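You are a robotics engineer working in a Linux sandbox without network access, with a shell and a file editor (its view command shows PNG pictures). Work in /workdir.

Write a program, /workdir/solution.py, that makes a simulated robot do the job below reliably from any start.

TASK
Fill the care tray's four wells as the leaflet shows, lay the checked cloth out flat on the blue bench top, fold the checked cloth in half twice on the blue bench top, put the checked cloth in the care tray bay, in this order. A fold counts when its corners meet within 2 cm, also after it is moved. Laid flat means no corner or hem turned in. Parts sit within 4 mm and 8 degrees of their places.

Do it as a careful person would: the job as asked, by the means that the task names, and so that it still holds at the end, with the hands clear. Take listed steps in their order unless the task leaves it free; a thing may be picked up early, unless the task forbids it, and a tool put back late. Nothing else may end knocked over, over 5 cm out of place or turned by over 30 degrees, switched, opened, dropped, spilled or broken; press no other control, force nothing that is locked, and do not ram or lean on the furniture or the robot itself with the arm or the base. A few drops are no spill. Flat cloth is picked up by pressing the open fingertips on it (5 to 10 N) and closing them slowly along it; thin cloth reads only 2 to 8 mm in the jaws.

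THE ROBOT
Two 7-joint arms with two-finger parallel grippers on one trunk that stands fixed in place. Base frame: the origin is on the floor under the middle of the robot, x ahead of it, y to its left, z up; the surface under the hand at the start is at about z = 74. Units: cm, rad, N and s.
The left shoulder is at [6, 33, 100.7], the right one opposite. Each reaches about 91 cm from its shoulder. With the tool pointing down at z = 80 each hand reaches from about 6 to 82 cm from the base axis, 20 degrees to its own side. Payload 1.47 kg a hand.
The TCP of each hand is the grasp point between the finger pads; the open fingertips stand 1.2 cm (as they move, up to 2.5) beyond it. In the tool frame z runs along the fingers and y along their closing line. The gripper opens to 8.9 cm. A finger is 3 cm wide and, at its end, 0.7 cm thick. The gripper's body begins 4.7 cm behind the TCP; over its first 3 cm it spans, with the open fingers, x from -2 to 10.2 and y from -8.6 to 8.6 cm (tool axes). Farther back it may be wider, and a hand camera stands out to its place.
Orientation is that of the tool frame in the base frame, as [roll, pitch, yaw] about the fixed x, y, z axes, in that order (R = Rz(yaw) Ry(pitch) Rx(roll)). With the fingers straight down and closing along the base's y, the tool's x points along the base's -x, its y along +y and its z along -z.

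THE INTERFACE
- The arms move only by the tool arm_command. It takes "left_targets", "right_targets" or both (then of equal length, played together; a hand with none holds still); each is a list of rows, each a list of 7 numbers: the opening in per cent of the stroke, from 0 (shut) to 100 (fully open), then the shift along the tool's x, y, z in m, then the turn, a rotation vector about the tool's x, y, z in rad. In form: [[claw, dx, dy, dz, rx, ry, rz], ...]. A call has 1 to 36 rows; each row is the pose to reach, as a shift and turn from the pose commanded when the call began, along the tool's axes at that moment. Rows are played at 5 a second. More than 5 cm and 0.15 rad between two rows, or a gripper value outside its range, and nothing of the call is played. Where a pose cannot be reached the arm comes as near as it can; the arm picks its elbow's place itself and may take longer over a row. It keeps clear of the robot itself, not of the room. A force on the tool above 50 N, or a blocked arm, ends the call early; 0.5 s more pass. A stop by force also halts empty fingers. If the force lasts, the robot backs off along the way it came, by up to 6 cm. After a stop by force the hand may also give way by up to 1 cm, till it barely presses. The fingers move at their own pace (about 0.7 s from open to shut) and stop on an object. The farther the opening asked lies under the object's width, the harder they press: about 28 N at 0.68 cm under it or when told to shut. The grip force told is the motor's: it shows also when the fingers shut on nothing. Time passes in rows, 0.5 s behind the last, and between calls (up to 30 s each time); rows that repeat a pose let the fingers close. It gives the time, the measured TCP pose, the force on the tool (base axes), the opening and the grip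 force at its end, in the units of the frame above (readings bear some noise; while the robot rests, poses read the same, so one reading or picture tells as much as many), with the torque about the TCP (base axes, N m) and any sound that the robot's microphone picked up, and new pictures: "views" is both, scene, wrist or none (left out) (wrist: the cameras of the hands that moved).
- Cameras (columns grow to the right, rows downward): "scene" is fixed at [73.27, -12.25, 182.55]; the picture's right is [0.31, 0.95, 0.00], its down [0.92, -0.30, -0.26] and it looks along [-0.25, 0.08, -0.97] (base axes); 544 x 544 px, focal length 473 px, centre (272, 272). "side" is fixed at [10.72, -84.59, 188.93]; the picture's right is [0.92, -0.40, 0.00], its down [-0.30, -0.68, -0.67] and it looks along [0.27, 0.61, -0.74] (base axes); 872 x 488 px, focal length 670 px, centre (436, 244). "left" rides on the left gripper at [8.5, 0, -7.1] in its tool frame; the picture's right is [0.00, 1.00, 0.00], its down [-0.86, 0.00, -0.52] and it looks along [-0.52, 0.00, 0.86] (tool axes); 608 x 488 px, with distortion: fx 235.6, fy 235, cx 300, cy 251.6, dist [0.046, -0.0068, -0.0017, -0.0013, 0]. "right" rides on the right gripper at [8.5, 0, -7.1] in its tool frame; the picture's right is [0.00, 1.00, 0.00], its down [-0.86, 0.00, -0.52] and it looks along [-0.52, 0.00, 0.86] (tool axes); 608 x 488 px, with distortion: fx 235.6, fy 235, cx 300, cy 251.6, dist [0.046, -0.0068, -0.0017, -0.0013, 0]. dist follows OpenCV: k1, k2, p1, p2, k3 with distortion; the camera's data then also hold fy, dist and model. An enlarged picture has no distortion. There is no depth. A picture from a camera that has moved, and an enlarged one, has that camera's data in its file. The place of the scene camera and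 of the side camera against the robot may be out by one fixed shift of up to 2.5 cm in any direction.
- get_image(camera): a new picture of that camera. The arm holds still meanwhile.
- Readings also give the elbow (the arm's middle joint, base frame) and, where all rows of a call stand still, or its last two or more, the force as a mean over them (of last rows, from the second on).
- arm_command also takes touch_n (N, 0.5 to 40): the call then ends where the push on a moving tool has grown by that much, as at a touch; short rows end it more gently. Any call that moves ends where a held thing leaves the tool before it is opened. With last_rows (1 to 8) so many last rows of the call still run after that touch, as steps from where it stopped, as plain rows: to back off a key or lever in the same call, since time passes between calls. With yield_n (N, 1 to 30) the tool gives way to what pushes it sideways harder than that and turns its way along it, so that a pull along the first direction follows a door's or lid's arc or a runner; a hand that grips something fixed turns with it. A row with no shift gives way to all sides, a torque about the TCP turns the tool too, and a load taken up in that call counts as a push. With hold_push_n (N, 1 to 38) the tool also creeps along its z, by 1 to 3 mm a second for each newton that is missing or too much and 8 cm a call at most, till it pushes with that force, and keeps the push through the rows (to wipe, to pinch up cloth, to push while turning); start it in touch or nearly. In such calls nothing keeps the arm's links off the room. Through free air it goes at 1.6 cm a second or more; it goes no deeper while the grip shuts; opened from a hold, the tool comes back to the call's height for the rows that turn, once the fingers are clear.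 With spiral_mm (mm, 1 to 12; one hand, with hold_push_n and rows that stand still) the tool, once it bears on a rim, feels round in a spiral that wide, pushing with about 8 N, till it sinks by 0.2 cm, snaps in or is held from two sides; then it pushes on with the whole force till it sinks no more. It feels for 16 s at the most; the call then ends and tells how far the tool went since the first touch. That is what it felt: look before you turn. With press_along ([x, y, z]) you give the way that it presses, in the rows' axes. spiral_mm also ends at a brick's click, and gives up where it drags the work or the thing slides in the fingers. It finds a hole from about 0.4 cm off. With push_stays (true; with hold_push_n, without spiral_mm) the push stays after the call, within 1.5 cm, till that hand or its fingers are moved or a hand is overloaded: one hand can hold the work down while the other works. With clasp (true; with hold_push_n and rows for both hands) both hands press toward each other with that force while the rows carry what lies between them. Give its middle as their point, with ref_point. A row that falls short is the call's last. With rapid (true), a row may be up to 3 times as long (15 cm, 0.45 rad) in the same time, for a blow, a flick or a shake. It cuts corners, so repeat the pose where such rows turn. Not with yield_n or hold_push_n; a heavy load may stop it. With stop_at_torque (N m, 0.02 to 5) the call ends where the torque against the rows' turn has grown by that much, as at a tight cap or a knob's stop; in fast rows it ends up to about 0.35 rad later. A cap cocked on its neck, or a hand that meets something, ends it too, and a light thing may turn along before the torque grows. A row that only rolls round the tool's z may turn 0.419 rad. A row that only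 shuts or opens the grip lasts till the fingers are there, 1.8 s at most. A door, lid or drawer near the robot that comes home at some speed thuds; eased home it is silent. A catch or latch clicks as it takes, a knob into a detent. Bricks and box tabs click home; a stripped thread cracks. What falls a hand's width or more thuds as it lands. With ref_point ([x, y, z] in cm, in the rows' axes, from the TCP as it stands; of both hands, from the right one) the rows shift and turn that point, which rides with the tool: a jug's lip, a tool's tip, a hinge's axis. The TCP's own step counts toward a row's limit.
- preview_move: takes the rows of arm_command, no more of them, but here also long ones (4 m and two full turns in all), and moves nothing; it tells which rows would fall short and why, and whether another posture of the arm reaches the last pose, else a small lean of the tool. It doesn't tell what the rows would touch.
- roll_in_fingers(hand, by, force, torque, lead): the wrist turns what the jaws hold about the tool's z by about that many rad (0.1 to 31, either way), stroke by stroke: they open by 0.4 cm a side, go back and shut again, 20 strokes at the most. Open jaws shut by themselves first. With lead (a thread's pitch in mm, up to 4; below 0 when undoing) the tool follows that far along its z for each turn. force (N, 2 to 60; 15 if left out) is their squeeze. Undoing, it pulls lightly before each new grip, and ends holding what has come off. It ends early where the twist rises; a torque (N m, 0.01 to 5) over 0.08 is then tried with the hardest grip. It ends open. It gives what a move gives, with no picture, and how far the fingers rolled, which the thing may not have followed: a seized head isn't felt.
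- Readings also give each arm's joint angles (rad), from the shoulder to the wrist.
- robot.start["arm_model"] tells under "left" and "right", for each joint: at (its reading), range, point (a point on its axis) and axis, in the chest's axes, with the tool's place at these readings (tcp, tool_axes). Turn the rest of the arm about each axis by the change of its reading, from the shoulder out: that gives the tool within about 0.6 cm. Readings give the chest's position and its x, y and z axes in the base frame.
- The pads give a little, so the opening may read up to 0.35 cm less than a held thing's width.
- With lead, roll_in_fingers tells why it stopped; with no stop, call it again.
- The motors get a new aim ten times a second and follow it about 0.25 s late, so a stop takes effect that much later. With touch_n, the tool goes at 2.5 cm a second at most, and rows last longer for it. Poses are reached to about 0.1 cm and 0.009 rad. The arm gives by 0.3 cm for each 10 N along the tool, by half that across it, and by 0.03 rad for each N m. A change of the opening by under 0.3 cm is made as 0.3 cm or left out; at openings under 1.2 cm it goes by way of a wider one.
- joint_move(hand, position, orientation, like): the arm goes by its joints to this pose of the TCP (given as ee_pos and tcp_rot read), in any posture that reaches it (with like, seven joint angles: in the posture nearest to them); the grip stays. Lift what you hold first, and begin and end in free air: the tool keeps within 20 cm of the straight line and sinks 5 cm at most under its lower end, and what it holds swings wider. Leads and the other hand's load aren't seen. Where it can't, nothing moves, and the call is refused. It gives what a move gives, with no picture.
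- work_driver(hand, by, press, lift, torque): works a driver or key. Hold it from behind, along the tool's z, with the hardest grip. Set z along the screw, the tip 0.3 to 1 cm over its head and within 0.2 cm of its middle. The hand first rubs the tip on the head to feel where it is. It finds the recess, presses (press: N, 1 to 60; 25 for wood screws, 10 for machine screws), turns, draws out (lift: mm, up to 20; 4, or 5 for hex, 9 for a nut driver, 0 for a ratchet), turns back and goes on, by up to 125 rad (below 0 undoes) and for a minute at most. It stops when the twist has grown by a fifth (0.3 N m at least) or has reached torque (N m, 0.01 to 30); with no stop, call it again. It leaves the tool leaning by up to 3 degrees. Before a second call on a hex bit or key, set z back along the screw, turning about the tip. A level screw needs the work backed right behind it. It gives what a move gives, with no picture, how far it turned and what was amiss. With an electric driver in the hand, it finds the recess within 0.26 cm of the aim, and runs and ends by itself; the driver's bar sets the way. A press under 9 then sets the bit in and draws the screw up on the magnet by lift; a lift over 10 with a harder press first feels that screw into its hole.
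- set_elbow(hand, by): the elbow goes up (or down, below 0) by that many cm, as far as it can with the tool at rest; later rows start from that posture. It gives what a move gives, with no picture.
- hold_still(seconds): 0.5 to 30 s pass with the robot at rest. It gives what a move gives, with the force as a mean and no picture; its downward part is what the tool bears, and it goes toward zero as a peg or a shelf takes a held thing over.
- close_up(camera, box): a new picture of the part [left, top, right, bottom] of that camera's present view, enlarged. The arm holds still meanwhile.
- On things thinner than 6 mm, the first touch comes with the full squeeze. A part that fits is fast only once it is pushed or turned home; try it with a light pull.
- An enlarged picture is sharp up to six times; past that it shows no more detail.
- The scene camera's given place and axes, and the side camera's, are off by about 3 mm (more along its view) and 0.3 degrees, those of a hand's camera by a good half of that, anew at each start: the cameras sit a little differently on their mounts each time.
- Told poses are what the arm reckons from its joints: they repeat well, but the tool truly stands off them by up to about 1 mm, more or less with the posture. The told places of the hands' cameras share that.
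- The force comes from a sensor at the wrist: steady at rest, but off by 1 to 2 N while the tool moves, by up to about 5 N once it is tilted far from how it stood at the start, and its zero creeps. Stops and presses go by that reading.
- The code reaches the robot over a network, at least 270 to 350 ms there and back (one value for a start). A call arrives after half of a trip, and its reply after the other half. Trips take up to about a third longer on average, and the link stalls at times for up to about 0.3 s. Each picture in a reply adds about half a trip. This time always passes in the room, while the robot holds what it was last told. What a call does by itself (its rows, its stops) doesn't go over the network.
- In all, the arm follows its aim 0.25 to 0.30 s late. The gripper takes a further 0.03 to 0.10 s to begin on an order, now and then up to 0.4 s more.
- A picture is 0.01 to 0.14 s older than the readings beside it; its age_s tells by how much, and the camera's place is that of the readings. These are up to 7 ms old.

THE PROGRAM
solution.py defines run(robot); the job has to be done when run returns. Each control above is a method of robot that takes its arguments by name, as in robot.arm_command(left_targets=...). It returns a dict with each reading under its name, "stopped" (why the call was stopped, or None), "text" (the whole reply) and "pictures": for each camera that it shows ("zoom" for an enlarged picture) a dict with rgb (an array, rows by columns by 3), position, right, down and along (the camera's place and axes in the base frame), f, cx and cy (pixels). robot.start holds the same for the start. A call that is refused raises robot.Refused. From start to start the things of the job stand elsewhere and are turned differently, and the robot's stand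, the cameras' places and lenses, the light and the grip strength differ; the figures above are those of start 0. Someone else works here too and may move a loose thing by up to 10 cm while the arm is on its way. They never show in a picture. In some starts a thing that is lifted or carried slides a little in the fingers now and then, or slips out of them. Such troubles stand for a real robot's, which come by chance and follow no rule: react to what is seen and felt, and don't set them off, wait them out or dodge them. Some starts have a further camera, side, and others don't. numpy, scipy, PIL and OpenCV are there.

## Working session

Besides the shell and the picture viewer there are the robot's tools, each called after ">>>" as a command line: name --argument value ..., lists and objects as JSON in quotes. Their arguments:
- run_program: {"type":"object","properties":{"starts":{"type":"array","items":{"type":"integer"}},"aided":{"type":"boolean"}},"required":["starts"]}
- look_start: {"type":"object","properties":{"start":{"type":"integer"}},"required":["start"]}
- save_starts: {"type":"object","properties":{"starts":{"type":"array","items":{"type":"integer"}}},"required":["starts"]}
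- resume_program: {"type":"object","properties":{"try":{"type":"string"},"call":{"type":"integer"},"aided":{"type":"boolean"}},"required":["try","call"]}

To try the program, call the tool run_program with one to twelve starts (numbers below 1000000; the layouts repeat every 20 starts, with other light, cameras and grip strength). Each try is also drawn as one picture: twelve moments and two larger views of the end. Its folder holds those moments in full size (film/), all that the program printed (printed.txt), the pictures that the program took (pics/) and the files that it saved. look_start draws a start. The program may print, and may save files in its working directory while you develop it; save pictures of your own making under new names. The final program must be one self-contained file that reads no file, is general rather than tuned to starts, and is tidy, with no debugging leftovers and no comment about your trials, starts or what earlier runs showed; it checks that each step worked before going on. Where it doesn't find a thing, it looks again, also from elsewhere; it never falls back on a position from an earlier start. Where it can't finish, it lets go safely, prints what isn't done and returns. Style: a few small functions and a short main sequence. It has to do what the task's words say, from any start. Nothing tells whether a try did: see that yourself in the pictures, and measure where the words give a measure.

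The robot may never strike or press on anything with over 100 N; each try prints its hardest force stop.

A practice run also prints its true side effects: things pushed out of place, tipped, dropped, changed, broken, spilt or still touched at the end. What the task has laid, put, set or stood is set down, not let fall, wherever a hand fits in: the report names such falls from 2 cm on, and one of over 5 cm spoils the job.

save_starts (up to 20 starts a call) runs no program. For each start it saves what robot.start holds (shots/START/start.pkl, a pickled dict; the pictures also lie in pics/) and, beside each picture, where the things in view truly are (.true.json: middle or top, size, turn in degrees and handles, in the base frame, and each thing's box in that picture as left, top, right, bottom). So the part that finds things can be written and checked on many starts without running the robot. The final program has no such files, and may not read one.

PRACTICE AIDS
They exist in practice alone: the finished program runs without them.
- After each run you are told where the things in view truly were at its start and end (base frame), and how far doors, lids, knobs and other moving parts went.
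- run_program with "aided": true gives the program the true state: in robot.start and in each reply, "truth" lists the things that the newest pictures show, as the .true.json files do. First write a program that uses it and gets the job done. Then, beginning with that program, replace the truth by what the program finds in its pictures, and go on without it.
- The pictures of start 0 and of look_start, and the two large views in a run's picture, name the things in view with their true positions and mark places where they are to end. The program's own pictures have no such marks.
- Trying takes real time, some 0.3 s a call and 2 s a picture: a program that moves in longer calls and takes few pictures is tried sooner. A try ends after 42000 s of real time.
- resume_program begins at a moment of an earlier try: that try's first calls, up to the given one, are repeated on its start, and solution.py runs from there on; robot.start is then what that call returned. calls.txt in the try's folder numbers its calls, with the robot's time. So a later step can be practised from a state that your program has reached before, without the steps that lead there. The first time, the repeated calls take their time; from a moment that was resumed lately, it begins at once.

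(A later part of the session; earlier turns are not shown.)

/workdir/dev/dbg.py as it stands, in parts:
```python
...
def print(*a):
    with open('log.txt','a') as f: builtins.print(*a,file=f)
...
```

```bash
cd /workdir; cat src/m0_head.py src/m1_motion.py src/m5_cloth.py
```

```text
"""Fill the care tray, spread the checked cloth, fold it twice and lay it in the tray's bay.

Lengths are in cm, angles in degrees, heights are counted from the bench top.
"""
from collections import namedtuple
from itertools import chain, combinations, islice, product

import cv2
import numpy as np
from scipy import ndimage, optimize, spatial
from scipy.spatial.transform import Rotation

DEBUG = True
BENCH_Z = 74.0
HANDS = ("left", "right")
SIDE = {"left": 1, "right": -1}
SHOULDER = {"left": np.array([6.0, 33.0, 100.7]), "right": np.array([6.0, -33.0, 100.7])}
FINGERTIP = 2.5      # how far the fingertips stand beyond the TCP
STROKE = 8.88        # the jaws' full opening
LENS = np.array([8.5, 0, -7.0])      # a hand's camera in the tool frame, and its axes
LENS_AXES = np.array([[0, 1, 0], [-0.856, 0, -0.517], [-0.517, 0, 0.856]])

TRAY = np.array([14.6, 11.55])       # half its length and width
RIM, WELL_FLOOR, BAY_FLOOR = 2.8, 1.4, 0.6
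BAY, BAY_HALF = np.array([-3.05, 0]), 10.75      # in the tray's frame, like the wells and the block they are in
BLOCK, BLOCK_HALF = np.array([11.2, 0]), np.array([3.4, 11.55])

# The parts in the leaflet's order. Body is the height of the widest stretch, hold that of the fingertips
# in a grasp; rounds are the circles (height, radius) that show from above, the uppermost first.
Part = namedtuple("Part", "name radius height body hold rounds well")
PARTS = (Part("flax oil bottle", 1.8, 9.9, 6.2, 3.6, ((9.8, 1.05), (6.0, 1.8)), (10.9, 8.25)),
         Part("wax tin", 2.5, 3.4, 3.4, 1.5, ((3.3, 2.47), (3.4, 1.9)), (10.9, 2.7)),
         Part("scouring salt jar", 1.95, 7.0, 7.0, 3.0, ((6.9, 1.9),), (10.9, -2.95)),
         Part("pot brush", 2.2, 7.1, 3.5, 1.6, ((6.5, 1.63), (3.5, 2.2)), (10.9, -8.15)))
BOTTLE, TIN, JAR, BRUSH = PARTS
PLAY = 0.1                           # between a part and the wall of its well


class Trouble(Exception):
    """A step cannot be finished."""


class Undone(Exception):
    """The cloth has to be spread out again."""


# ---------------------------------------------------------------- geometry

def heading(angle):
    return np.array([np.cos(np.radians(angle)), np.sin(np.radians(angle))])


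def angle_of(v):
    return float(np.degrees(np.arctan2(v[1], v[0])))


def wrap(angle, period=360):
    return (angle + period / 2) % period - period / 2


def length(v):
    return float(np.linalg.norm(v))


def unit(v):
    return np.asarray(v, float) / max(length(v), 1e-9)


def turned(points, angle):
    """Points in the plane, turned about the origin."""
    return np.asarray(points, float) @ np.array([heading(angle), heading(angle + 90)])


def bearing(hand, xy):
    """The direction in which a place lies from a hand's shoulder."""
    return angle_of(np.asarray(xy[:2]) - SHOULDER[hand][:2])


def spot(xy, height, yaw, grip, lean=(0, 0)):
    """A hand's pose: where its fingertips are, which way its camera side faces,
    its opening in per cent, and by how much its fingers lean toward x and y."""
    return np.array([xy[0], xy[1], height, yaw, grip, lean[0], lean[1]], float)


def tool_pose(s):
    """The TCP's position and axes at a spot."""
    upright = Rotation.from_euler("xyz", [180, 0, s[3]], degrees=True)
    axes = (Rotation.from_rotvec([s[6], -s[5], 0], degrees=True) * upright).as_matrix()
    return np.array([s[0], s[1], BENCH_Z + s[2]]) - FINGERTIP * axes[:, 2], axes


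def reach_left(hand, s, shifts=np.zeros((1, 2))):
    """How much of the arm's reach is to spare at a spot, for each of some shifts of it."""
    position, axes = tool_pose(s)
    arm = position + np.c_[shifts, np.zeros(len(shifts))] - 24.7 * axes[:, 2] - SHOULDER[hand]
    sideways = arm - np.outer(arm @ axes[:, 2], axes[:, 2])
    return 62.5 - np.linalg.norm(arm - 7.6 * sideways / np.linalg.norm(sideways, axis=1, keepdims=True), axis=1)


def reaching(hand, s, level=False):
    """The spot with its fingers leaning outward as far as the arm's reach needs; if level, both tips stay at one height."""
    s, outward = s.copy(), heading(bearing(hand, s))
    if level:
        outward = heading(s[3]) * np.sign(heading(s[3]) @ outward)
    for _ in range(20 if level else 50):
        if reach_left(hand, s)[0] > 0:
            break
        s[5:] += outward
    return s


def posture(model, chest, position, axes):
    """Joint angles that reach a pose with the elbow up."""
    points = np.array(model["point"]) + chest
    joints = np.array(model["axis"])
    aim = np.radians(angle_of(position - points[0]))
    turn = wrap(np.arctan2(axes[1, 0], axes[0, 0]) - aim, 2 * np.pi)
    low, high = np.array(model["range"]).T + [[0.05], [-0.05]]

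    def miss(q):
        tcp = np.array(model["tcp"]) + chest
        tool = np.array(model["tool_axes"]).T
        for i in reversed(range(7)):
            step = Rotation.from_rotvec(joints[i] * (q[i] - model["at"][i])).as_matrix()
            tcp, tool = points[i] + step @ (tcp - points[i]), step @ tool
        return np.r_[(tcp - position) / 30, Rotation.from_matrix(tool @ axes.T).as_rotvec(), 0.02 * q[2]]

    guess = np.array([aim, 0, 0, 1.6, 0, 1.5, -turn]) * [joints[0, 2], 1, 1, 1, 1, 1, joints[0, 2]]
    return optimize.least_squares(miss, np.clip(guess, low, high), bounds=(low, high)).x


# ---------------------------------------------------------------- moving

class Rig:
    """The robot with its newest readings."""

    def __init__(self, robot):
        self.robot = robot
        self.now = robot.start
        self.lens_error = {h: np.zeros(3) for h in HANDS}
        self.grip = {h: round(100 * min(1, self.opening(h) / STROKE)) * (self.opening(h) > 1.2) for h in HANDS}

    def call(self, control, **arguments):
        reply = getattr(self.robot, control)(**arguments)
        if "left_ee_pos" in reply:
            self.now = reply
        return reply

    def opening(self, hand):
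        return self.now[hand + "_opening"]

    def is_gripping(self, hand):
        return self.now[hand + "_finger_force"] > 2 and self.opening(hand) > 0.08

    def pose(self, hand):
        axes = Rotation.from_euler("xyz", self.now[hand + "_tcp_rot"]).as_matrix()
        return np.array(self.now[hand + "_ee_pos"], float), axes

    def at(self, hand):
        """The hand's present spot; its yaw tells how far the wrist is wound up."""
        position, axes = self.pose(hand)
        tip = position + FINGERTIP * axes[:, 2]
        lean = unit(axes[:2, 2]) * np.degrees(np.arccos(np.clip(-axes[2, 2], -1, 1)))
        yaw = angle_of(Rotation.from_rotvec([-lean[1], lean[0], 0], degrees=True).apply(axes[:, 0]))
        wound = bearing(hand, tip) + SIDE[hand] * np.degrees(self.now[hand + "_joint angles"][6])
        return spot(tip, tip[2] - BENCH_Z, wound + wrap(yaw - wound), self.grip[hand], lean)

    def shifted(self, hand, by=(0, 0), up=0, grip=None):
        s = self.at(hand)
        s[:3] += [by[0], by[1], up]
        s[4] = s[4] if grip is None else grip
        return s

    def rows(self, paths):
        """Paths of spots as the robot takes them: as shifts and turns from where each hand is."""
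        rows = {}
        for hand, path in paths.items():
            origin, frame = self.pose(hand)
            rows[hand + "_targets"] = [
                [float(grip), *(frame.T @ (position - origin) / 100).tolist(),
                 *Rotation.from_matrix(frame.T @ axes).as_rotvec().tolist()]
                for grip, position, axes in ((s[4], *tool_pose(s)) for s in path)]
        return rows

    def play(self, paths, **options):
        """Plays one spot a row. True if every hand got to its last one."""
        for first in range(0, len(next(iter(paths.values()))), 36):
            piece = {hand: path[first:first + 36] for hand, path in paths.items()}
            self.grip.update({hand: path[-1][4] for hand, path in piece.items()})
            if self.call("arm_command", **self.rows(piece), **options)["stopped"]:
                return False
            if "hold_push_n" not in options and any(
                    length(self.pose(hand)[0] - tool_pose(path[-1])[0]) > 0.8 for hand, path in piece.items()):
                return False
        return True

    def paths(self, ways, step, turn):
        """Fills in between each hand's spots, keeping the hands in step with each other."""
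        last = {hand: self.at(hand) for hand in ways}
        paths = {hand: [] for hand in ways}
        for targets in zip(*ways.values()):
            goal = {hand: reaching(hand, s) for hand, s in zip(ways, targets)}
            count = 1
            for hand, s in goal.items():
                s[3] = bearing(hand, s) + wrap(s[3] - bearing(hand, s))
                change = s - last[hand]
                count = max(count, length(change[:3]) / step, (abs(change[3]) + length(change[5:])) / turn)
            shares = np.linspace(0, 1, int(np.ceil(count)) + 1)[1:]
            for hand, s in goal.items():
                paths[hand] += [last[hand] + share * (s - last[hand]) for share in shares]
            last = goal
        return paths

    def move(self, ways, step=4.0, rest=0, **options):
        """Takes each hand through its list of spots."""
        return self.play({hand: path + path[-1:] * rest for hand, path in self.paths(ways, step, 7.5).items()}, **options)

    def can_move(self, ways):
        try:
            reply = self.call("preview_move", **self.rows(self.paths(ways, 40, 60)))
        except self.robot.Refused as e:
            if DEBUG: print('   preview refused', str(e)[:150])
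            return False
        if DEBUG: print('   preview', reply['text'][:260].replace('\n', ' '))
        return not any("short" in name for name in reply)

    def swing(self, hand, s):
        """Takes a hand to a spot by its joints, which also brings the elbow back up."""
        position, axes = tool_pose(reaching(hand, s))
        like = posture(self.robot.start["arm_model"][hand], np.array(self.now["chest position"]), position, axes)
        try:
            self.call("joint_move", hand=hand, position=position.tolist(), like=like.tolist(),
                      orientation=Rotation.from_matrix(axes).as_euler("xyz").tolist())
        except self.robot.Refused:
            return False
        return self.grip[hand] == s[4] or self.move({hand: [s]})


# ---------------------------------------------------------------- seeing the cloth

CLOTH = 33.4         # the length of a hem
CHECK = CLOTH / 12   # from one red check to the next
FIRST_CHECK = 0.85   # from two of the hems to the first red check; from the other two it is half a period more
SCRAP = 0.05         # a patch under this share of the cloth is taken for something else
TRACE = 0.25         # between the points of an outline

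# A place on a hem: the directions along the hem and into the cloth, the kinds (+1 or -1) of that hem and, at a
# corner, of the hem that runs inward, and how sure all this is.
Hold = namedtuple("Hold", "xy along inward kind side sure")


def cloth_mask(warm, green, light, glare, seen, on_tray, cell):
    """The cloth among the places seen. Its pale checks are told from worn paint by the edges round them."""
    seen = ndimage.binary_erosion(seen, iterations=3)
    unlike = warm - 0.15 * light - green
    bench = seen & (unlike < 0.08)
    if bench.any():
        unlike += np.where(glare, 4, 0.6) * np.maximum(light - np.percentile(light[bench], 97), 0) * (warm > 0.1)
    unlike_wood = np.minimum(0.87 - warm - 2.5 * green + 0.28 * np.minimum(light, 0), 0.8 * (light + warm / 2 - green / 3 + 1.35))
    unlike[on_tray] = np.minimum(unlike, unlike_wood)[on_tray]
    checked = seen & (disc_mean(seen & (green < -0.17) & (light > -2.2), 2.7, cell) > 0.005)
    marks = np.zeros(seen.shape, np.int32)
    marks[ndimage.binary_erosion(~checked | (unlike < 0.08), border_value=1)] = 1
    marks[ndimage.binary_erosion(checked & (unlike > 0.33), iterations=2)] = 2
    tones = np.dstack([np.minimum(unlike, 0.45), 0.4 * light, 0 * light])
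    cv2.watershed(np.clip(128 + 150 * tones, 0, 255).astype(np.uint8), marks)
    mask = largest(disc_mean(marks == 2, 0.3, cell) > 0.4)
    return ndimage.binary_fill_holes(disc_mean(disc_mean(mask, 1, cell) > 0.001, 1, cell) > 0.999)


class Cloth:
    """The cloth's outline and checks, as one picture shows them."""

    def __init__(self, view, places, tray, near_edge):
        height = 0.2 + BAY_FLOOR * (tray.distance(places) < 0)
        warm, green, light = (cv2.GaussianBlur(tint, (0, 0), 1) for tint in view.tints(places, height))
        colours = view.colours(places, height)
        seen = (colours.max(2) > 0) & (tray.distance(places, BLOCK, BLOCK_HALF) > 0) & (places[..., 0] > near_edge - 1.5)
        self.places, self.cell = places, cell_of(places)
        self.red = (warm / 4 - green).astype(np.float32)
        mask = cloth_mask(warm, green, light, colours[..., 1] > 246, seen, tray.distance(places) < 1.5, self.cell)
        self.depth = ndimage.distance_transform_edt(mask) * self.cell
        self.share = mask.sum() * (self.cell / CLOTH) ** 2
        if self.share > SCRAP:
            self.centre = places[mask].mean(0)
            rim = max(cv2.findContours(mask.astype(np.uint8), cv2.RETR_EXTERNAL, cv2.CHAIN_APPROX_NONE)[0], key=len)
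            rim = ndimage.gaussian_filter1d(places[rim[:, 0, 1], rim[:, 0, 0]], 2, axis=0, mode="wrap")
            run = np.r_[0, np.cumsum(np.linalg.norm(np.diff(rim, axis=0), axis=1))]
            self.outline = np.c_[tuple(np.interp(np.arange(0, run[-1], TRACE), run, values) for values in rim.T)]

    def inside(self, xy, depth):
        """The nearest place that lies so deep within the outline."""
        places = self.places[self.depth >= min(depth, self.depth.max())]
        return places[np.argmin(np.linalg.norm(places - xy, axis=1))]

    def stretch(self, index, start, end):
        """The outline from so many cm past one of its points to so many."""
        steps = np.round(np.linspace(start, end, round(abs(end - start) / TRACE) + 1) / TRACE).astype(int)
        return self.outline.take(index + steps, axis=0, mode="wrap")

    def hem_match(self, origin, along, inward, depth):
        """Near +1 or -1 if the checks lie as they do beside a hem of that kind, else near 0."""
        ahead, deep = np.meshgrid(0.2 + np.arange(0, 2, 1 / 16) * CHECK, 0.2 + np.arange(0, depth, 1 / 16) * CHECK)
        cells = (origin + ahead[..., None] * along + deep[..., None] * inward - self.places[0, 0]) / self.cell
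        red = cv2.remap(self.red, cells[..., ::-1].astype(np.float32), None, cv2.INTER_LINEAR)
        return float(np.mean(red * np.cos(2 * np.pi * (deep - FIRST_CHECK) / CHECK)) / (0.42 * red.std() + 0.002))

    def tips(self, span=3):
        """The outline's sharp points: their index and the angle there."""
        before, after = (np.roll(self.outline, round(way * span / TRACE), axis=0) - self.outline for way in (1, -1))
        angles = np.degrees(np.arctan2(cross(after, before), (after * before).sum(1))) % 360
        sharp = (angles == ndimage.minimum_filter1d(angles, round(span / TRACE), mode="wrap")) & (angles < 135)
        return [(index, angles[index]) for index in np.flatnonzero(sharp)]

    def corner(self, index):
        """The two holds at a sharp point of the outline, one for each of its hems."""
        (a, first), (b, second) = (line_through(self.stretch(index, way * 0.75, way * 4)) for way in (1, -1))
        xy = self.outline[index]
        if cross(first, second) > 0.5:
            xy = a + first * cross(b - a, second) / cross(first, second)
        one, other = self.hem_match(xy, first, second, 2), self.hem_match(xy, second, first, 2)
        sure = min(abs(one), abs(other), 1) * ramp(abs(first @ second), 0.6, 0.25) * ramp(length(xy - self.outline[index]), 1.4, 0.7)
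        return (Hold(xy, first, second, np.sign(one), np.sign(other), sure),
                Hold(xy, second, first, np.sign(other), np.sign(one), sure))

    def hem_end(self, index, way, kind):
        """Follows a hem from a corner. The farthest hold on it, and how far along that is."""
        found = None, 0
        for run in np.arange(4, CLOTH - 3):
            middle, along = line_through(self.stretch(index, way * (run - CHECK), way * (run + CHECK)))
            inward = turned(along, 90 * way)
            match = kind * self.hem_match(middle - CHECK * along, along, inward, 1)
            if match > 0.6:
                found = Hold(middle, -along, inward, kind, 0, min(match, 1)), run
            elif run > found[1] + 4:
                break
        return found

    def oblong(self):
        """The corners of the four straight sides that fit the outline, and how far each is from the cloth."""
        box = cv2.boxPoints(cv2.minAreaRect(self.outline.astype(np.float32))).astype(float)
        sides = []
        for a, b in zip(box, np.roll(box, -1, axis=0)):
            share, off = (self.outline - a) @ (b - a) / length(b - a) ** 2, np.abs(cross(self.outline - a, unit(b - a)))
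            near = (np.abs(share - 0.5) < 0.42) & (off < 2.5)
            sides.append(line_through(self.outline[near]) if near.sum() > 20 else (a, unit(b - a)))
        corners = np.array([a + u * cross(b - a, v) / cross(u, v) for (a, u), (b, v) in zip(sides[-1:] + sides, sides)])
        return corners, np.linalg.norm(self.outline[:, None] - corners, axis=2).min(0)

    def bluntness(self):
        """For each corner of the oblong: above 0 if the cloth is turned in there, so that it falls short and has no point."""
        corners, gaps = self.oblong()
        nearest = np.linalg.norm(self.outline[:, None] - corners, axis=2).argmin(0)
        points = [(self.stretch(index, -2, 2)[[0, -1]].mean(0) - self.outline[index]) @ unit(corners.mean(0) - corner)
                  for index, corner in zip(nearest, corners)]
        return gaps - points + 0.12

    def has_size(self, times, leeway=1.0):
        """Whether the outline is as long and as wide as that of the cloth folded in half so many times."""
        corners, gaps = self.oblong()
        opposite = np.linalg.norm(corners - np.roll(corners, 1, axis=0), axis=1).reshape(2, 2)
        excess = opposite[:, np.argsort(opposite.sum(0))] - CLOTH / np.array([(1, 1), (2, 1), (2, 2)][times])
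        if times == 0:
            return self.share > 0.97 and excess.min() > -1.1 and excess.mean(0).min() > -0.6 and gaps.max() < 4.2
        return (self.share * 2 ** times > 1 - 0.08 * leeway and -1.3 * leeway < excess.min()
                and excess.max() < 1.4 * leeway and gaps.max() < 1.8 * leeway)

    def evenness(self):
        """How evenly the checks run on over the whole top layer, both ways; a pleat breaks their beat."""
        places, red = self.places[self.depth > 1.2], self.red[self.depth > 1.2]
        red = (red - red.mean()) / red.std()
        return min(max(abs(np.mean(red * np.exp(2j * np.pi * places @ heading(angle_of(side) + slant) / CHECK)))
                       for slant in range(-6, 7)) for side in np.diff(self.oblong()[0][:3], axis=0))

    def lies_folded(self, times):
        """Whether the cloth lies folded in half so many times; for none, whether it lies flat."""
        return self.has_size(times) and (self.bluntness().max() < 0 if times == 0 else times == 1 or self.evenness() > 0.31)


def cross(a, b):
    return a[..., 0] * b[..., 1] - a[..., 1] * b[..., 0]


def line_through(points):
    """The middle of some points, and the direction in which they run."""
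    middle = points.mean(0)
    along = np.linalg.svd(points - middle)[2][0]
    return middle, along * np.sign(along @ (points[-1] - points[0]) + 1e-9)
```

```bash
cd /workdir; cat dev/dbg.py dev/r.py dev/xh.py dev/t_f2.py; python3 dev/t_f2.py 084; python3 dev/t_f2.py 064
```

```text
# ---- debugging helpers (not part of the final program)
import builtins
def print(*a):
    with open('log.txt','a') as f: builtins.print(*a,file=f)
def say(*a):
    print(*a); builtins.print(*a,end='; ')
def err(rig,part,well):
    try:
        t=tr(rig,part.name); print('  TRUE',part.name,np.round(np.array(t['centre'][:2])-well,2),'foot',t['foot_top_z'][0],'tilt',t['tilt'],'t',rig.now['t'])
    except Exception as e: pass
_call=Rig.call
_n=[0]
def _dbg_call(self,control,**a):
    _n[0]+=1; r=_call(self,control,**a)
    if r.get('truth'): self.truth=r['truth']
    if r.get('stopped'): print('   STOP call %d t=%s'%(_n[0],r.get('t')),r['stopped'][:90])
    sh=[k+': '+str(v)[:110] for k,v in r.items() if 'short' in k]
    if sh and control!='preview_move': print('   SHORT',sh)
    return r
Rig.call=_dbg_call
def tr(rig,name='checked cloth'):
    return [t for t in getattr(rig,'truth',None) or rig.robot.start['truth'] if t['name']==name][0]
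def cc(rig,tag=''):
    if 'truth' not in rig.robot.start: return
    c=tr(rig); print('  ',tag,'t',rig.now['t'],'corners',c['own_corners'],'open',c['lies_open'],'top',c['top_z']); return np.array(c['own_corners'])[:,:2]
def info(rig,hs=HANDS,tag=''):
    for h in hs: print('  ',tag,h,np.round(rig.at(h),1).tolist(),'F',rig.now[h+'_force'],'open',rig.opening(h),'ff',rig.now[h+'_finger_force'],'q',np.round(rig.now[h+'_joint angles'],1).tolist())
def fz(rig,hs=HANDS):
    for h in hs: rig.call('close_up',camera=h,box=[200,190,400,340])
def top(rig,h,xy):
    a=bearing(h,xy)
    if not rig.move({h:[spot(np.array(xy)-10.3*heading(a),30.4,a,100,31*heading(a))]}): print('top short')
    return rig.call('close_up',camera=h,box=[130,30,470,310])['pictures']['zoom']
def mism(k):
    d=lambda i,j: length(k[i,:2]-k[j,:2])
    return min((max(d(0,1),d(2,3)),max(d(0,3),d(1,2)))), max(d(i,j) for i in range(4) for j in range(i))
def show(rig,cloth,things):
    import pickle
    try: t=tr(rig); k=np.array(t['own_corners']); op=t['lies_open']
    except Exception: k=np.zeros((4,3)); op=None
    c,g=cloth.oblong(); m=mism(k)
    print('LOOK call',_n[0],'t',rig.now['t'],'area %.1f'%(100*cloth.share),'true',op,k.tolist(),'sides',np.linalg.norm(c-np.roll(c,1,0),axis=1).round(1),'gaps',g.round(1),'mism %.1f %.1f'%m,'blunt',cloth.bluntness().round(1),'even %.2f'%cloth.evenness())
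    builtins.print('%d: %.0f%%'%(_n[0],100*cloth.share)+(' (%.1f)'%(m[1] if m[1]<5 else m[0]) if 0<m[0]<5 else ''),end=' ')
    if len(_looks)>=ROUNDS: raise Trouble('debug cap')
    _looks.append(dict(call=_n[0],true=k,pic=_last[0],centre=cloth.centre,op=op,tray=tuple(things.tray))); pickle.dump(_looks,open('looks.pkl','wb'))
_looks=[]; _last=[None]
_snap=snapshot
def snapshot(*a,**k):
    _last[0]=v=_snap(*a,**k); _last[0]=dict(v.__dict__,rgb=v.rgb.astype('u1')); return v

def folded(rig,plan):
    if 'truth' not in rig.robot.start: return
    k=np.array(tr(rig)['own_corners']); print('  FOLDED ahead/side/z',np.c_[turned(k[:,:2]-plan.middle,-plan.direction),k[:,2]-74].round(1).tolist())
ROUNDS=40
ROUNDS=10
def K(rig): return np.array(tr(rig)["own_corners"])
np.set_printoptions(linewidth=200,suppress=True); _s=say
def say(*a): _s(*[np.round(x,1).tolist() if hasattr(x,"tolist") and x.dtype!=bool else x for x in a])
def peek(rig,h,box=(170,170,430,370)): rig.call('close_up',camera=h,box=list(box))
def begin(robot):
    import pickle
    rig=Rig(robot); T=Things()
    robot.start['pictures']={h:dict(cx=300,cy=251.6,f=235.6,rgb=np.zeros((488,608,3))) for h in HANDS}
    if 'arm_model' not in robot.start: robot.start['arm_model']=ARM
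    t=[t for t in robot.start['truth'] if t['name']=='blue bench top'][0]; b=np.array(t.get('top',t.get('centre'))[:2])
    T.tray=Tray(b+(-16.4,-33),0); T.near_edge=b[0]-34; T.left_edge=b[1]+62; T.leaflet=(b[0]+12.5,b[1]-9); T.note_placed(PARTS)
    return rig,T
ARM={'left': {'at': [0.69551, -0.24819, -0.24295, 2.03872, -0.06091, 1.34425, -2.66826], 'range': [[-3.05433, 3.05433], [-2.02458, 2.05949], [-3.05433, 3.05433], [-0.05236, 3.15905], [-3.05433, 3.05433], [-1.65806, 3.10669], [-3.05433, 3.05433]], 'point': [[6.0, 33.0, 0.0], [6.0, 33.0, 0.0], [0.47, 37.61, 28.4], [5.07, 35.42, 29.65], [36.54, 19.83, 29.51], [36.54, 19.83, 29.51], [43.31, 16.36, 19.81]], 'axis': [[0.0, 0.0, -1.0], [0.6408, 0.7677, 0.0], [0.1886, -0.1574, -0.9694], [0.443, 0.8946, -0.0591], [-0.8673, 0.4443, 0.2244], [0.456, 0.89, 0.0002], [-0.0002, -0.0001, 1.0]], 'slides': [False, False, False, False, False, False, False], 'tcp': [43.31, 16.36, 4.83], 'tool_axes': [[-1.0, 0.0001, -0.0002], [0.0001, 1.0, 0.0001], [0.0002, 0.0001, -1.0]]}, 'right': {'at': [1.44443, -0.39863, -0.86272, 2.06106, -0.30683, 1.35734, -2.45201], 'range': [[-3.05433, 3.05433], [-2.02458, 2.05949], [-3.05433, 3.05433], [-0.05236, 3.15905], [-3.05433, 3.05433], [-1.65806, 3.10669], [-3.05433, 3.05433]], 'point': [[6.0, -33.0, 0.0], [6.0, -33.0, 0.0], [4.57, -44.28, 27.0], [8.92, -41.66, 28.33], [37.45, -21.19, 28.31], [37.45, -21.19, 28.31], [43.32, -16.35, 18.62]], 'axis': [[0.0, 0.0, 1.0], [-0.992, 0.126, 0.0], [-0.0489, -0.385, 0.9216], [-0.557, 0.7764, 0.2948], [0.7544, 0.6215, -0.2113], [-0.6359, 0.7718, -0.0005], [0.0007, 0.0, -1.0]], 'slides': [False, False, False, False, False, False, False], 'tcp': [43.33, -16.35, 3.64], 'tool_axes': [[-1.0, 0.0004, -0.0007], [0.0004, 1.0, 0.0], [0.0007, 0.0, -1.0]]}}
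import sys,re,glob,numpy as np
np.set_printoptions(precision=1,suppress=True,linewidth=200)
for f in sorted(sum((glob.glob(f'/workdir/runs/{a}*/log.txt') for a in sys.argv[1:]),[])):
    L=open(f).read().split('\n'); hang=None
    for i,l in enumerate(L):
        if 'hang t' in l: hang=np.array(eval(re.search(r'corners (\[\[.*\]\])',l).group(1)))
        if l.startswith('FOLD2') and 'FAILED' not in l and 'FOLDED' in L[i+1]:
            k=np.array(eval(L[i+1].split('z ')[1])); d=float(l.split()[1]); u=np.array([np.cos(np.radians(d)),np.sin(np.radians(d))])
            a=hang[:,:2]@u; a-=a.mean()
            low=[0,1] if a[:2].sum()>0 else [2,3]
            alt=[0,3] if a[[0,3]].sum()>0 else [1,2]
            if a[alt].sum()>a[low].sum(): low=alt
            up=[j for j in range(4) if j not in low]
            b=max(low,key=lambda j:k[j,0]); il=sum(low)-b
            t=[j for j in up if (j-b)%2][0]; iu=sum(up)-t; o=[b,il,iu,t]
            print(f.split('/')[-2],'hang z',hang[o,2]-74,'ahead',a[o],'| final',k[o,0]-k[il,0],'side',np.abs(k[o,1])-abs(k[il,1]),'z',k[o,2],'tail',k[il,0])
084_start101 hang z [3.1 1.5 1.2 2.6] ahead [ 1.6  0.5 -0.  -2.1] | final [ 1.9  0.  -0.3  0.6] side [0.6 0.  0.2 0.3] z [0.3 0.5 0.6 2. ] tail -7.3
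084_start102 hang z [3.7 4.2 3.2 3.4] ahead [ 1.4 -0.4 -0.6 -0.4] | final [ 0.9  0.  -0.4 -0.4] side [ 0.7  0.   0.2 -0.2] z [0.1 0.6 0.4 0.2] tail -5.3
084_start102 hang z [4.2 0.4 4.3 4.7] ahead [ 2.1 -0.5 -0.9 -0.8] | final [4.5 0.  2.9 3.7] side [2.1 0.  3.  4.3] z [0.1 0.7 0.6 0.7] tail -8.6
084_start103 hang z [1.8 0.7 0.8 1.7] ahead [ 2.1 -0.3 -0.8 -1. ] | final [ 1.9  0.  -0.3  0.3] side [ 0.4  0.  -0.1  1. ] z [0.1 0.1 0.2 0.4] tail -7.8
084_start92 hang z [3.4 1.3 1.5 3.2] ahead [ 1.   0.7 -0.1 -1.5] | final [ 3.4  0.  -0.1  0.8] side [ 0.1  0.  -0.2  0.5] z [0.7 0.1 0.3 1.4] tail -7.2
084_start93 hang z [1.8 2.5 1.9 4.3] ahead [ 1.9 -0.2 -0.8 -0.9] | final [ 1.4  0.  -0.1  2.3] side [1.  0.  1.5 2. ] z [0.1 0.8 0.8 0.1] tail -7.1
084_start93 hang z [2.9 3.6 0.4 7.1] ahead [ 2.   0.5 -0.5 -2.2] | final [ 4.7  0.  -3.4  2.1] side [-2.3  0.  -1.3  1.2] z [0.1 0.1 0.1 1. ] tail -4.8
084_start94 hang z [3.7 3.3 3.4 3.8] ahead [ 1.5  1.  -0.6 -1.9] | final [1.2 0.  0.  0.5] side [1.  0.  0.6 1.1] z [0.1 0.1 0.2 0.6] tail -5.4
084_start95 hang z [3.7 3.5 0.1 2.6] ahead [ 1.   0.1 -0.5 -0.6] | final [ 1.7  0.  -2.8 -1.7] side [ 0.7  0.  -2.6 -1.1] z [0.7 0.1 1.  0.4] tail -5.4
084_start95 hang z [4.5 2.  2.6 4.3] ahead [ 1.5  0.9 -1.7 -0.9] | final [2.4 0.  0.1 1.1] side [ 0.4  0.  -0.8  0.9] z [0.1 0.1 1.2 0.4] tail -6.1
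084_start96 hang z [3.7 1.7 2.1 3.5] ahead [ 2.4  0.3 -1.6 -1.2] | final [2.3 0.  0.  1.5] side [ 0.7  0.  -0.7  1.3] z [0.1 0.1 1.1 0.4] tail -6.6
084_start96 hang z [2.3 3.  0.1 2.1] ahead [ 1.2  0.9 -0.5 -1.6] | final [ 0.2  0.  -3.7 -1.7] side [ 0.8  0.  -1.7 -0.5] z [0.1 0.1 0.1 0.3] tail -5.6
084_start97 hang z [3.7 3.3 3.4 4.4] ahead [ 1.3  0.4  0.2 -2. ] | final [0.8 0.  0.3 0.4] side [-0.1  0.   1.6  1.5] z [0.1 0.3 0.1 0.6] tail -5.8
084_start98 hang z [3.7 2.9 3.3 3.8] ahead [ 1.5  0.2 -1.  -0.8] | final [2.5 0.  0.2 0.7] side [2.3 0.  0.9 2.2] z [0.1 0.1 0.7 0.1] tail -5.8
084_start99 hang z [3.4 2.9 2.6 3.3] ahead [ 1.9  0.9 -1.4 -1.5] | final [ 1.2  0.  -0.3  0.1] side [0.7 0.  0.3 0.1] z [0.1 0.1 0.2 0.5] tail -5.6
064_start80 hang z [4.  3.1 3.4 3.5] ahead [ 1.1  0.8 -0.8 -1.1] | final [1.9 0.  0.5 0.3] side [0.2 0.  0.3 0.7] z [0.2 0.2 0.9 1.1] tail -6.6
064_start81 hang z [0.1 0.1 4.1 2. ] ahead [ 5.  -0.1 -3.9 -1. ] | final [6.2 0.  3.9 3.7] side [1.3 0.  8.2 7.6] z [0.1 0.2 0.2 0.2] tail -10.4
064_start81 hang z [0.6 0.1 3.9 1.9] ahead [ 2.9  1.8 -4.  -0.7] | final [1.3 0.  4.1 3.1] side [1.9 0.  6.9 6.9] z [0.1 0.5 0.3 0.1] tail -10.3
064_start82 hang z [2.3 1.3 1.8 2.4] ahead [ 2.3  1.1 -1.2 -2.1] | final [2.  0.  0.1 0.4] side [0.2 0.  0.  0.5] z [0.1 0.1 0.3 0.4] tail -8.6
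064_start83 hang z [2.2 1.1 1.1 1.9] ahead [ 0.8  0.7 -0.4 -1.1] | final [ 1.6  0.  -0.2  0.2] side [0.2 0.  0.  0.5] z [0.1 0.2 0.4 0.7] tail -8.6
064_start84 hang z [3.  2.8 2.3 4.5] ahead [ 2.1  0.6 -1.1 -1.6] | final [ 1.2  0.  -0.4  1.1] side [0.4 0.  0.  0.3] z [0.1 0.2 0.6 0.8] tail -7.4
064_start84 hang z [3.6 3.4 3.7 4.6] ahead [ 2.5  0.8 -1.1 -2.2] | final [2.1 0.  0.  0.2] side [ 0.2  0.  -0.2  0.5] z [0.1 0.2 0.3 0.6] tail -6.5
064_start85 hang z [3.6 3.  3.6 3.7] ahead [ 1.9  1.6 -1.2 -2.4] | final [1.3 0.  0.1 0.2] side [0.  0.  0.7 1.2] z [0.1 0.2 1.  1.4] tail -6.7
064_start86 hang z [3.7 2.1 1.7 4.4] ahead [ 0.6  1.2 -1.  -0.7] | final [ 2.7  0.  -0.3  1.7] side [2.  0.  1.  1.3] z [0.5 0.1 0.3 0.3] tail -8.1
064_start87 hang z [4.5 3.2 3.2 4. ] ahead [ 1.7  1.5 -1.5 -1.7] | final [1.4 0.  0.  0.3] side [0.3 0.  0.4 0.9] z [0.1 0.1 0.2 0.3] tail -6.8
064_start89 hang z [2.4 1.7 2.  3. ] ahead [ 2.   1.3 -1.  -2.3] | final [ 1.4  0.  -0.2  0.6] side [-0.1  0.  -0.3  0.7] z [0.1 0.1 0.1 0.7] tail -8.1
064_start90 hang z [2.2 1.4 1.4 2. ] ahead [ 1.8  0.9 -0.5 -2.3] | final [ 1.8  0.  -0.3  0. ] side [ 0.   0.  -0.4  0.4] z [0.1 0.1 0.2 0.7] tail -8.4
064_start91 hang z [3.9 3.3 3.2 3.4] ahead [ 1.1  0.6 -0.5 -1.2] | final [ 1.8  0.  -0.1  0.1] side [1.1 0.  0.1 0.8] z [0.1 0.1 0.3 0.5] tail -6.5
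```

```bash
cd /workdir; cat > dev/t_f3.py <<'E'
import sys,re,glob,numpy as np
np.set_printoptions(precision=1,suppress=True,linewidth=200)
for f in sorted(sum((glob.glob(f'/workdir/runs/{a}*/log.txt') for a in sys.argv[1:]),[])):
    L=open(f).read().split('\n'); hang=None; dbl=[]; pre=None
    for i,l in enumerate(L):
        if l.startswith('LOOK'): pre=l; dbl=[]
        if ' doubled ' in l: dbl.append((l.split()[1][0],eval(re.search(r'(\[.*?\])',l).group(1)),float(re.search(r'open ([-\d.]+)',l).group(1))))
        if 'hang t' in l: hang=np.array(eval(re.search(r'corners (\[\[.*\]\])',l).group(1)))
        if l.startswith('FOLD2'):
            k0=np.array(eval(re.search(r'true \S+ (\[\[.*?\]\])',pre).group(1)))
            s='%s %s '%(f.split('/')[-2],re.search(r'call (\d+)',pre).group(1))+' '.join('%s z%.1f ln%s o%.2f'%(h,s[2],np.round(s[5:]).tolist(),o) for h,s,o in dbl)+' pre '+re.search(r'mism (\S+)',pre).group(1)
            if 'FAILED' in l or len(dbl)<2: print(s,'FAILED'); continue
            k=np.array(eval(L[i+1].split('z ')[1])); d=float(l.split()[1]); u=np.array([np.cos(np.radians(d)),np.sin(np.radians(d))])
            a=hang[:,:2]@u; a-=a.mean()
            low=[0,1] if a[:2].sum()>0 else [2,3]
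            alt=[0,3] if a[[0,3]].sum()>0 else [1,2]
            if a[alt].sum()>a[low].sum(): low=alt
            up=[j for j in range(4) if j not in low]
            b=max(low,key=lambda j:k[j,0]); il=sum(low)-b
            t=[j for j in up if (j-b)%2][0]; iu=sum(up)-t; o=[b,il,iu,t]
            out=np.array(dbl[1][1][:2])-dbl[0][1][:2]; out/=np.linalg.norm(out); al=k0[b,:2]-k0[t,:2]; al/=np.linalg.norm(al)
            mid=lambda i,j:(k0[i,:2]+k0[j,:2])/2
            h=np.array(dbl[1][1][:2])
            print(s,'| inset out/in %.1f %.1f'%((mid(b,t)-h)@out,(mid(il,iu)-h)@out),'off out/in %.1f %.1f'%((mid(b,t)-h)@al,(mid(il,iu)-h)@al),'| D %.1f %.1f'%(hang[b,2]-hang[il,2],hang[t,2]-hang[iu,2]),'B %.1f'%(k[b,0]-k[il,0]))
E
python3 dev/t_f3.py 064 084
```

```text
064_start80 212 l z3.7 ln[-0.0, -0.0] o0.39 r z0.8 ln[-0.0, -0.0] o0.48 pre 0.3 | inset out/in 2.3 2.1 off out/in -0.1 0.1 | D 0.9 0.1 B 1.9
064_start81 248 l z3.7 ln[0.0, -0.0] o0.44 r z0.7 ln[0.0, 0.0] o1.29 pre 0.6 | inset out/in 2.1 2.1 off out/in -15.4 12.8 | D 0.0 -2.1 B 6.2
064_start81 438 l z3.7 ln[-0.0, -0.0] o0.44 r z0.7 ln[-0.0, -0.0] o1.22 pre 2.8 | inset out/in 0.4 2.5 off out/in -5.4 2.3 | D 0.5 -2.0 B 1.3
064_start82 212 l z3.7 ln[-0.0, 0.0] o0.60 r z0.7 ln[-0.0, -0.0] o0.64 pre 0.5 | inset out/in 2.2 2.0 off out/in -0.1 0.3 | D 1.0 0.6 B 2.0
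064_start83 242 r z3.5 ln[-0.0, -0.0] o0.47 l z0.7 ln[0.0, -0.0] o0.76 pre 0.2 | inset out/in 2.3 2.2 off out/in 0.0 0.1 | D 1.1 0.8 B 1.6
064_start84 248 l z3.7 ln[-0.0, -0.0] o0.53 r z0.7 ln[-0.0, -0.0] o0.77 pre 0.7 | inset out/in 2.2 1.8 off out/in 0.5 0.0 | D 0.2 2.2 B 1.2
064_start84 471 l z3.6 ln[-0.0, -0.0] o0.43 r z0.8 ln[-0.0, -0.0] o0.43 pre 0.3 | inset out/in 2.2 2.0 off out/in 0.1 0.2 | D 0.2 0.9 B 2.1
064_start85 225 l z3.7 ln[0.0, 0.0] o0.76 r z0.7 ln[0.0, -0.0] o0.58 pre 0.6 | inset out/in 2.0 1.8 off out/in 0.3 0.7 | D 0.6 0.1 B 1.3
064_start86 365  pre 1.1 FAILED
064_start86 382 r z3.7 ln[0.0, 0.0] o0.47 l z0.7 ln[-0.0, 0.0] o0.66 pre 1.0 | inset out/in 1.6 1.5 off out/in 0.6 -0.2 | D 1.6 2.7 B 2.7
064_start87 205 r z3.6 ln[0.0, 0.0] o0.44 l z0.7 ln[0.0, -0.0] o0.68 pre 0.6 | inset out/in 2.3 2.0 off out/in 0.3 0.3 | D 1.3 0.8 B 1.4
064_start89 170 l z3.7 ln[0.0, 0.0] o0.65 r z0.8 ln[-0.0, 0.0] o0.68 pre 0.3 | inset out/in 2.1 1.8 off out/in 0.3 0.2 | D 0.7 1.0 B 1.4
064_start90 484 l z3.6 ln[0.0, -0.0] o0.52 r z0.6 ln[0.0, -0.0] o0.60 pre 0.5 | inset out/in 2.1 1.9 off out/in 0.1 0.4 | D 0.8 0.6 B 1.8
064_start91 172 r z3.6 ln[0.0, -0.0] o0.45 l z0.8 ln[0.0, -0.0] o0.45 pre 1.4 | inset out/in 2.2 1.4 off out/in 0.3 0.7 | D 0.6 0.2 B 1.8
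084_start101 306 l z3.8 ln[0.0, -0.0] o0.36 r z0.9 ln[0.0, 0.0] o0.44 pre 0.7 | inset out/in 1.6 1.8 off out/in -0.1 0.4 | D 1.6 1.4 B 1.9
084_start102 269 l z3.7 ln[-0.0, -0.0] o0.43 r z0.8 ln[0.0, -0.0] o0.64 pre 0.4 | inset out/in 2.3 1.7 off out/in 6.5 -2.7 | D -0.5 0.2 B 0.9
084_start102 502 l z3.6 ln[0.0, -0.0] o0.43 r z0.7 ln[-0.0, 0.0] o0.36 pre 0.6 | inset out/in 2.0 2.1 off out/in -0.4 -0.1 | D 3.8 0.4 B 4.5
084_start103 204 r z3.7 ln[-0.0, 0.0] o0.36 l z0.7 ln[-0.0, 0.0] o0.55 pre 0.4 | inset out/in 2.2 1.9 off out/in -0.0 -0.0 | D 1.1 0.9 B 1.9
084_start92 151 l z3.6 ln[-0.0, -0.0] o0.51 r z0.8 ln[0.0, 0.0] o0.44 pre 0.6 | inset out/in 2.4 1.9 off out/in -0.1 0.2 | D 2.1 1.7 B 3.4
084_start93 303 l z3.6 ln[0.0, 0.0] o0.48 r z0.7 ln[0.0, -0.0] o1.28 pre 3.1 FAILED
084_start93 324 l z3.7 ln[-0.0, 0.0] o0.44 r z0.7 ln[-0.0, -0.0] o1.28 pre 2.7 FAILED
084_start93 345 l z3.6 ln[0.0, -0.0] o0.41 r z0.7 ln[0.0, 0.0] o0.48 pre 2.6 | inset out/in 1.6 0.3 off out/in 0.5 -1.1 | D -0.7 2.4 B 1.4
084_start93 533 l z3.7 ln[0.0, 0.0] o0.36 r z0.7 ln[0.0, -0.0] o0.24 pre 1.3 FAILED
084_start93 554 l z3.7 ln[0.0, 0.0] o0.41 r z0.7 ln[-0.0, -0.0] o1.12 pre 2.7 FAILED
084_start93 575 l z3.5 ln[0.0, -0.0] o0.36 r z0.7 ln[-0.0, 0.0] o0.41 pre 3.7 | inset out/in 2.0 1.3 off out/in 1.4 -0.4 | D -0.7 6.7 B 4.7
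084_start94 200 r z3.6 ln[0.0, 0.0] o0.44 l z0.8 ln[-0.0, -0.0] o0.48 pre 0.4 | inset out/in 2.1 2.0 off out/in 0.1 -0.2 | D 0.4 0.4 B 1.2
084_start95 261 l z3.6 ln[0.0, -0.0] o0.28 r z0.8 ln[-0.0, 0.0] o0.45 pre 0.6 | inset out/in 1.9 1.9 off out/in 0.5 0.0 | D 0.2 2.5 B 1.7
084_start95 440 l z3.6 ln[-0.0, 0.0] o0.38 r z1.0 ln[0.0, 0.0] o0.45 pre 0.9 | inset out/in 2.0 1.6 off out/in -0.2 0.3 | D 2.5 1.7 B 2.4
084_start96 207 l z3.7 ln[-0.0, -0.0] o0.45 r z0.6 ln[0.0, -0.0] o0.61 pre 0.5 | inset out/in 2.2 1.8 off out/in -0.2 -0.1 | D 2.0 1.4 B 2.3
084_start96 360 l z3.7 ln[0.0, 0.0] o0.32 r z1.0 ln[0.0, 0.0] o0.45 pre 1.0 | inset out/in 2.0 1.6 off out/in 0.1 -0.8 | D -0.7 2.0 B 0.2
084_start97 177 l z3.7 ln[-0.0, 0.0] o0.43 r z0.8 ln[0.0, -0.0] o0.43 pre 0.4 | inset out/in 2.0 2.0 off out/in 0.1 -0.1 | D 0.4 1.0 B 0.8
084_start98 213 r z3.6 ln[0.0, 0.0] o0.43 l z0.8 ln[-0.0, 0.0] o0.59 pre 0.4 | inset out/in 2.1 1.7 off out/in 0.1 0.2 | D 0.8 0.5 B 2.5
084_start99 171 r z3.4 ln[-0.0, 0.0] o0.45 l z0.7 ln[0.0, 0.0] o0.64 pre 0.5 | inset out/in 2.3 2.0 off out/in 0.2 -0.1 | D 0.5 0.7 B 1.2
```

```bash
cd /workdir; cat mk.sh; cat dev/x27.py | head -40; cat src/m2_view.py | sed -n 1,110p; sed -n 145,156p runs/084_start92/calls.txt | cut -c1-160
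```

```text
#!/bin/bash
cat "$@" > /workdir/solution.py
ROUNDS=30
def pair(mid,direction,half,ahead,high,lead,tilt,yaws,hem):
    out={}
    for h,side in sides.items():
        up=1 if h==hem else -1
        across=heading(direction+90)*side
        lean=-lead*heading(direction)+tilt*up*across
        out[h]=spot(mid+ahead*heading(direction)+half*np.cos(np.radians(tilt))*across,high+up*half*np.sin(np.radians(tilt)),yaws[h],0,lean)
    return out
def run(robot):
    global sides
    rig,T=begin(robot); direction=DIRECTION; hem=HEM
    rig.grip={h:0 for h in HANDS}
    a={h:rig.at(h) for h in HANDS}; c=(a['left'][:2]+a['right'][:2])/2; half=length(a['left'][:2]-a['right'][:2])/2
    mid=c+15*heading(direction); yaws={h:a[h][3] for h in HANDS}
    sides={h:np.sign((a[h][:2]-c)@heading(direction+90)) for h in HANDS}
    def go(course,**o):
        ps=[pair(mid,direction,half,*p,yaws,hem) for p in course]
        return rig.move({h:[p[h] for p in ps] for h in HANDS},**o)
    def state(tag):
        k=K(rig); r=np.c_[turned(k[:,:2]-mid,-direction),k[:,2]-74][ORDER]; say(tag,r[:,0]-r[1,0],r[:,1]-r[1,1],r[:,2],np.round(mism(k)[1],1))
    for name,course in VARIANTS:
        ok=go([(-15,20,0,0),course[0]],step=3,rest=3); state('\n'+name+' hang')
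        go(course[1:2],step=2); state('touch')
        ok=go(course[2:],step=2) and ok; state('laid %s'%ok)
        if (name,course)!=VARIANTS[-1]: go([(4,4,15,0),(-4,13,0,0),(-10,20,0,0)],step=3)
    let_go(rig,HANDS,30); state('\nfree'); T.cloth=mid; look_at_cloth(rig,T)
DIRECTION,HEM,ORDER=195,'right',[3,0,1,2]
def steep(*p): return ((-15,17,0,0),*[q+(0,) for q in p],(4,2.3,25,0),(7,1.3,25,0))
VARIANTS=[('1:1',steep((-10,12,5))),('1:1.6',steep((-12,12.2,5))),('1:2.5',steep((-13.4,13,0),(-7,10,10))),('1:1 long',steep((-6,8,10)))]


# ---------------------------------------------------------------- looking

def tints(rgb):
    red, green, blue = np.moveaxis(np.log(rgb + 6), -1, 0)
    return np.stack([red - blue, green - (red + blue) / 2, (red + green + blue) / 3], axis=-1)


def ramp(values, low, high):
    """Rises from 0 at low to 1 at high."""
    return np.clip((values - low) / (high - low), 0, 1)


class View:
    """An enlarged picture together with its camera."""

    def __init__(self, picture, shift=(0, 0, 0)):
        self.rgb = picture["rgb"].astype(np.float32)
        self.eye = np.array(picture["position"]) - [0, 0, BENCH_Z] + shift
        self.axes = np.array([picture[name] for name in ("right", "down", "along")])
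        self.focus, self.middle = picture["f"], np.array([picture["cx"], picture["cy"]])
        seen = tints(self.rgb[::4, ::4]).reshape(-1, 3)
        plain = (np.abs(seen[:, 1]) < 0.09) & (seen[:, 2] > 3.3)
        blue = seen[plain & (seen[:, 0] < np.clip(np.median(seen[:, 0]) + 0.08, -0.03, 0.2))]
        self.bench = np.median(blue if len(blue) else seen, axis=0)

    def colours(self, xy, height):
        """The colours seen at a grid of places; black where the picture ends."""
        points = np.concatenate([xy, np.broadcast_to(height, xy.shape[:2])[..., None]], axis=2)
        local = (points - self.eye) @ self.axes.T
        pixels = self.middle + self.focus * local[..., :2] / np.maximum(local[..., 2:], 1e-3) - 0.5
        return cv2.remap(self.rgb, pixels.astype(np.float32), None, cv2.INTER_LINEAR)

    def tints(self, xy, height):
        """Warmth, greenness and lightness at a grid of places, each against the bench's."""
        return np.moveaxis(tints(self.colours(xy, height)) - self.bench, 2, 0)


def grid(centre, reach, cell):
    """A square grid of places round a centre: rows run along x, columns along y."""
    line = cell * np.arange(-round(reach / cell), round(reach / cell) + 1)
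    return np.stack(np.meshgrid(line, line, indexing="ij"), axis=2) + centre


def cell_of(places):
    return places[1, 0, 0] - places[0, 0, 0]


def snapshot(rig, hand, centre, reach, height=0):
    """An enlarged picture of a round patch, from where the hand is."""
    position, axes = rig.pose(hand)
    rim = np.array([[*(centre + reach * heading(a)), BENCH_Z + height] for a in range(0, 360, 15)])
    local = ((rim - position) @ axes - LENS) @ LENS_AXES.T
    lens = rig.robot.start["pictures"][hand]
    pixels = [lens["cx"], lens["cy"]] + lens["f"] * local[:, :2] / np.maximum(local[:, 2:], 1)
    size = np.array(lens["rgb"].shape[1::-1])
    box = np.r_[np.clip(pixels.min(0), 0, size - 40), np.clip(pixels.max(0), 40, size)]
    picture = rig.call("close_up", camera=hand, box=box.astype(int).tolist())["pictures"]["zoom"]
    return View(picture, axes @ rig.lens_error[hand])


def vantage(xy, height, yaw, grip, tilt=0):
    """The spot that puts a hand's camera straight over a place; a tilt turns it to face down."""
    s = spot(xy, height, yaw, grip, tilt * heading(yaw))
    position, axes = tool_pose(s)
    s[:2] += xy - (position + axes @ LENS)[:2]
    return s


def circle(radius, centre=(0, 0)):
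    """An outline as rows of a point and the normal there."""
    return np.array([[*(centre + radius * heading(a)), *heading(a)] for a in np.arange(0, 360, 1.0)])


def oblong(half, centre=(0, 0)):
    return np.array([[*(centre + half * (n + along * n[::-1])), *n] for n in np.array([[1, 0], [0, 1], [-1, 0], [0, -1]])
                     for along in np.linspace(-1, 1, 250)])


def edge_match(view, outline, height, places, turn=0):
    """For each place of a grid, the share of an outline, laid round it, that runs along edges in the picture."""
    outline = turned(outline.reshape(-1, 2), turn).reshape(-1, 4)
    cell = cell_of(places)
    margin = int(np.abs(outline[:, :2]).max() / cell) + 4
    wider = grid(places.mean((0, 1)), (len(places) // 2 + margin) * cell, cell)
    tones = np.log(cv2.GaussianBlur(view.colours(wider, height), (0, 0), 1) + 6)
    tones += 1.5 * (tones - tones.mean(2, keepdims=True))
    gx, gy = np.gradient(tones, axis=(0, 1))
    tensor = np.stack([gx * gx, gx * gy, gy * gy]).mean(3)
    tensor /= tensor[0] + tensor[2] + 0.04 ** 2
    nx, ny = outline[:, 2:].T
    rows, columns = np.round(outline[:, :2].T / cell).astype(int) + margin
    score = 0
    for layer, weights in zip(tensor, (nx * nx - ny * ny, 4 * nx * ny, ny * ny - nx * nx)):
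        kernel = np.zeros((2 * margin + 1,) * 2, np.float32)
        np.add.at(kernel, (rows, columns), weights / len(outline))
        score = score + cv2.matchTemplate(layer, kernel, cv2.TM_CCORR)
    return score


def peak(score, places):
    """The best place, as the middle of the top of the score's highest hill, and its score."""
    best = np.unravel_index(np.argmax(score), score.shape)
    hills = ndimage.label(score >= score[best] - 0.1 * abs(score[best]))[0]
    return places[hills == hills[best]].mean(0), float(score[best])
145 339.6 s arm_command
146 342.3 s joint_move
147 343.6 s arm_command
148 345.1 s arm_command
149 347.2 s joint_move
150 348.9 s arm_command
151 349.3 s close_up
152 351.1 s preview_move
153 356.6 s arm_command
154 358.5 s arm_command
155 360.4 s arm_command
156 362.8 s arm_command
```

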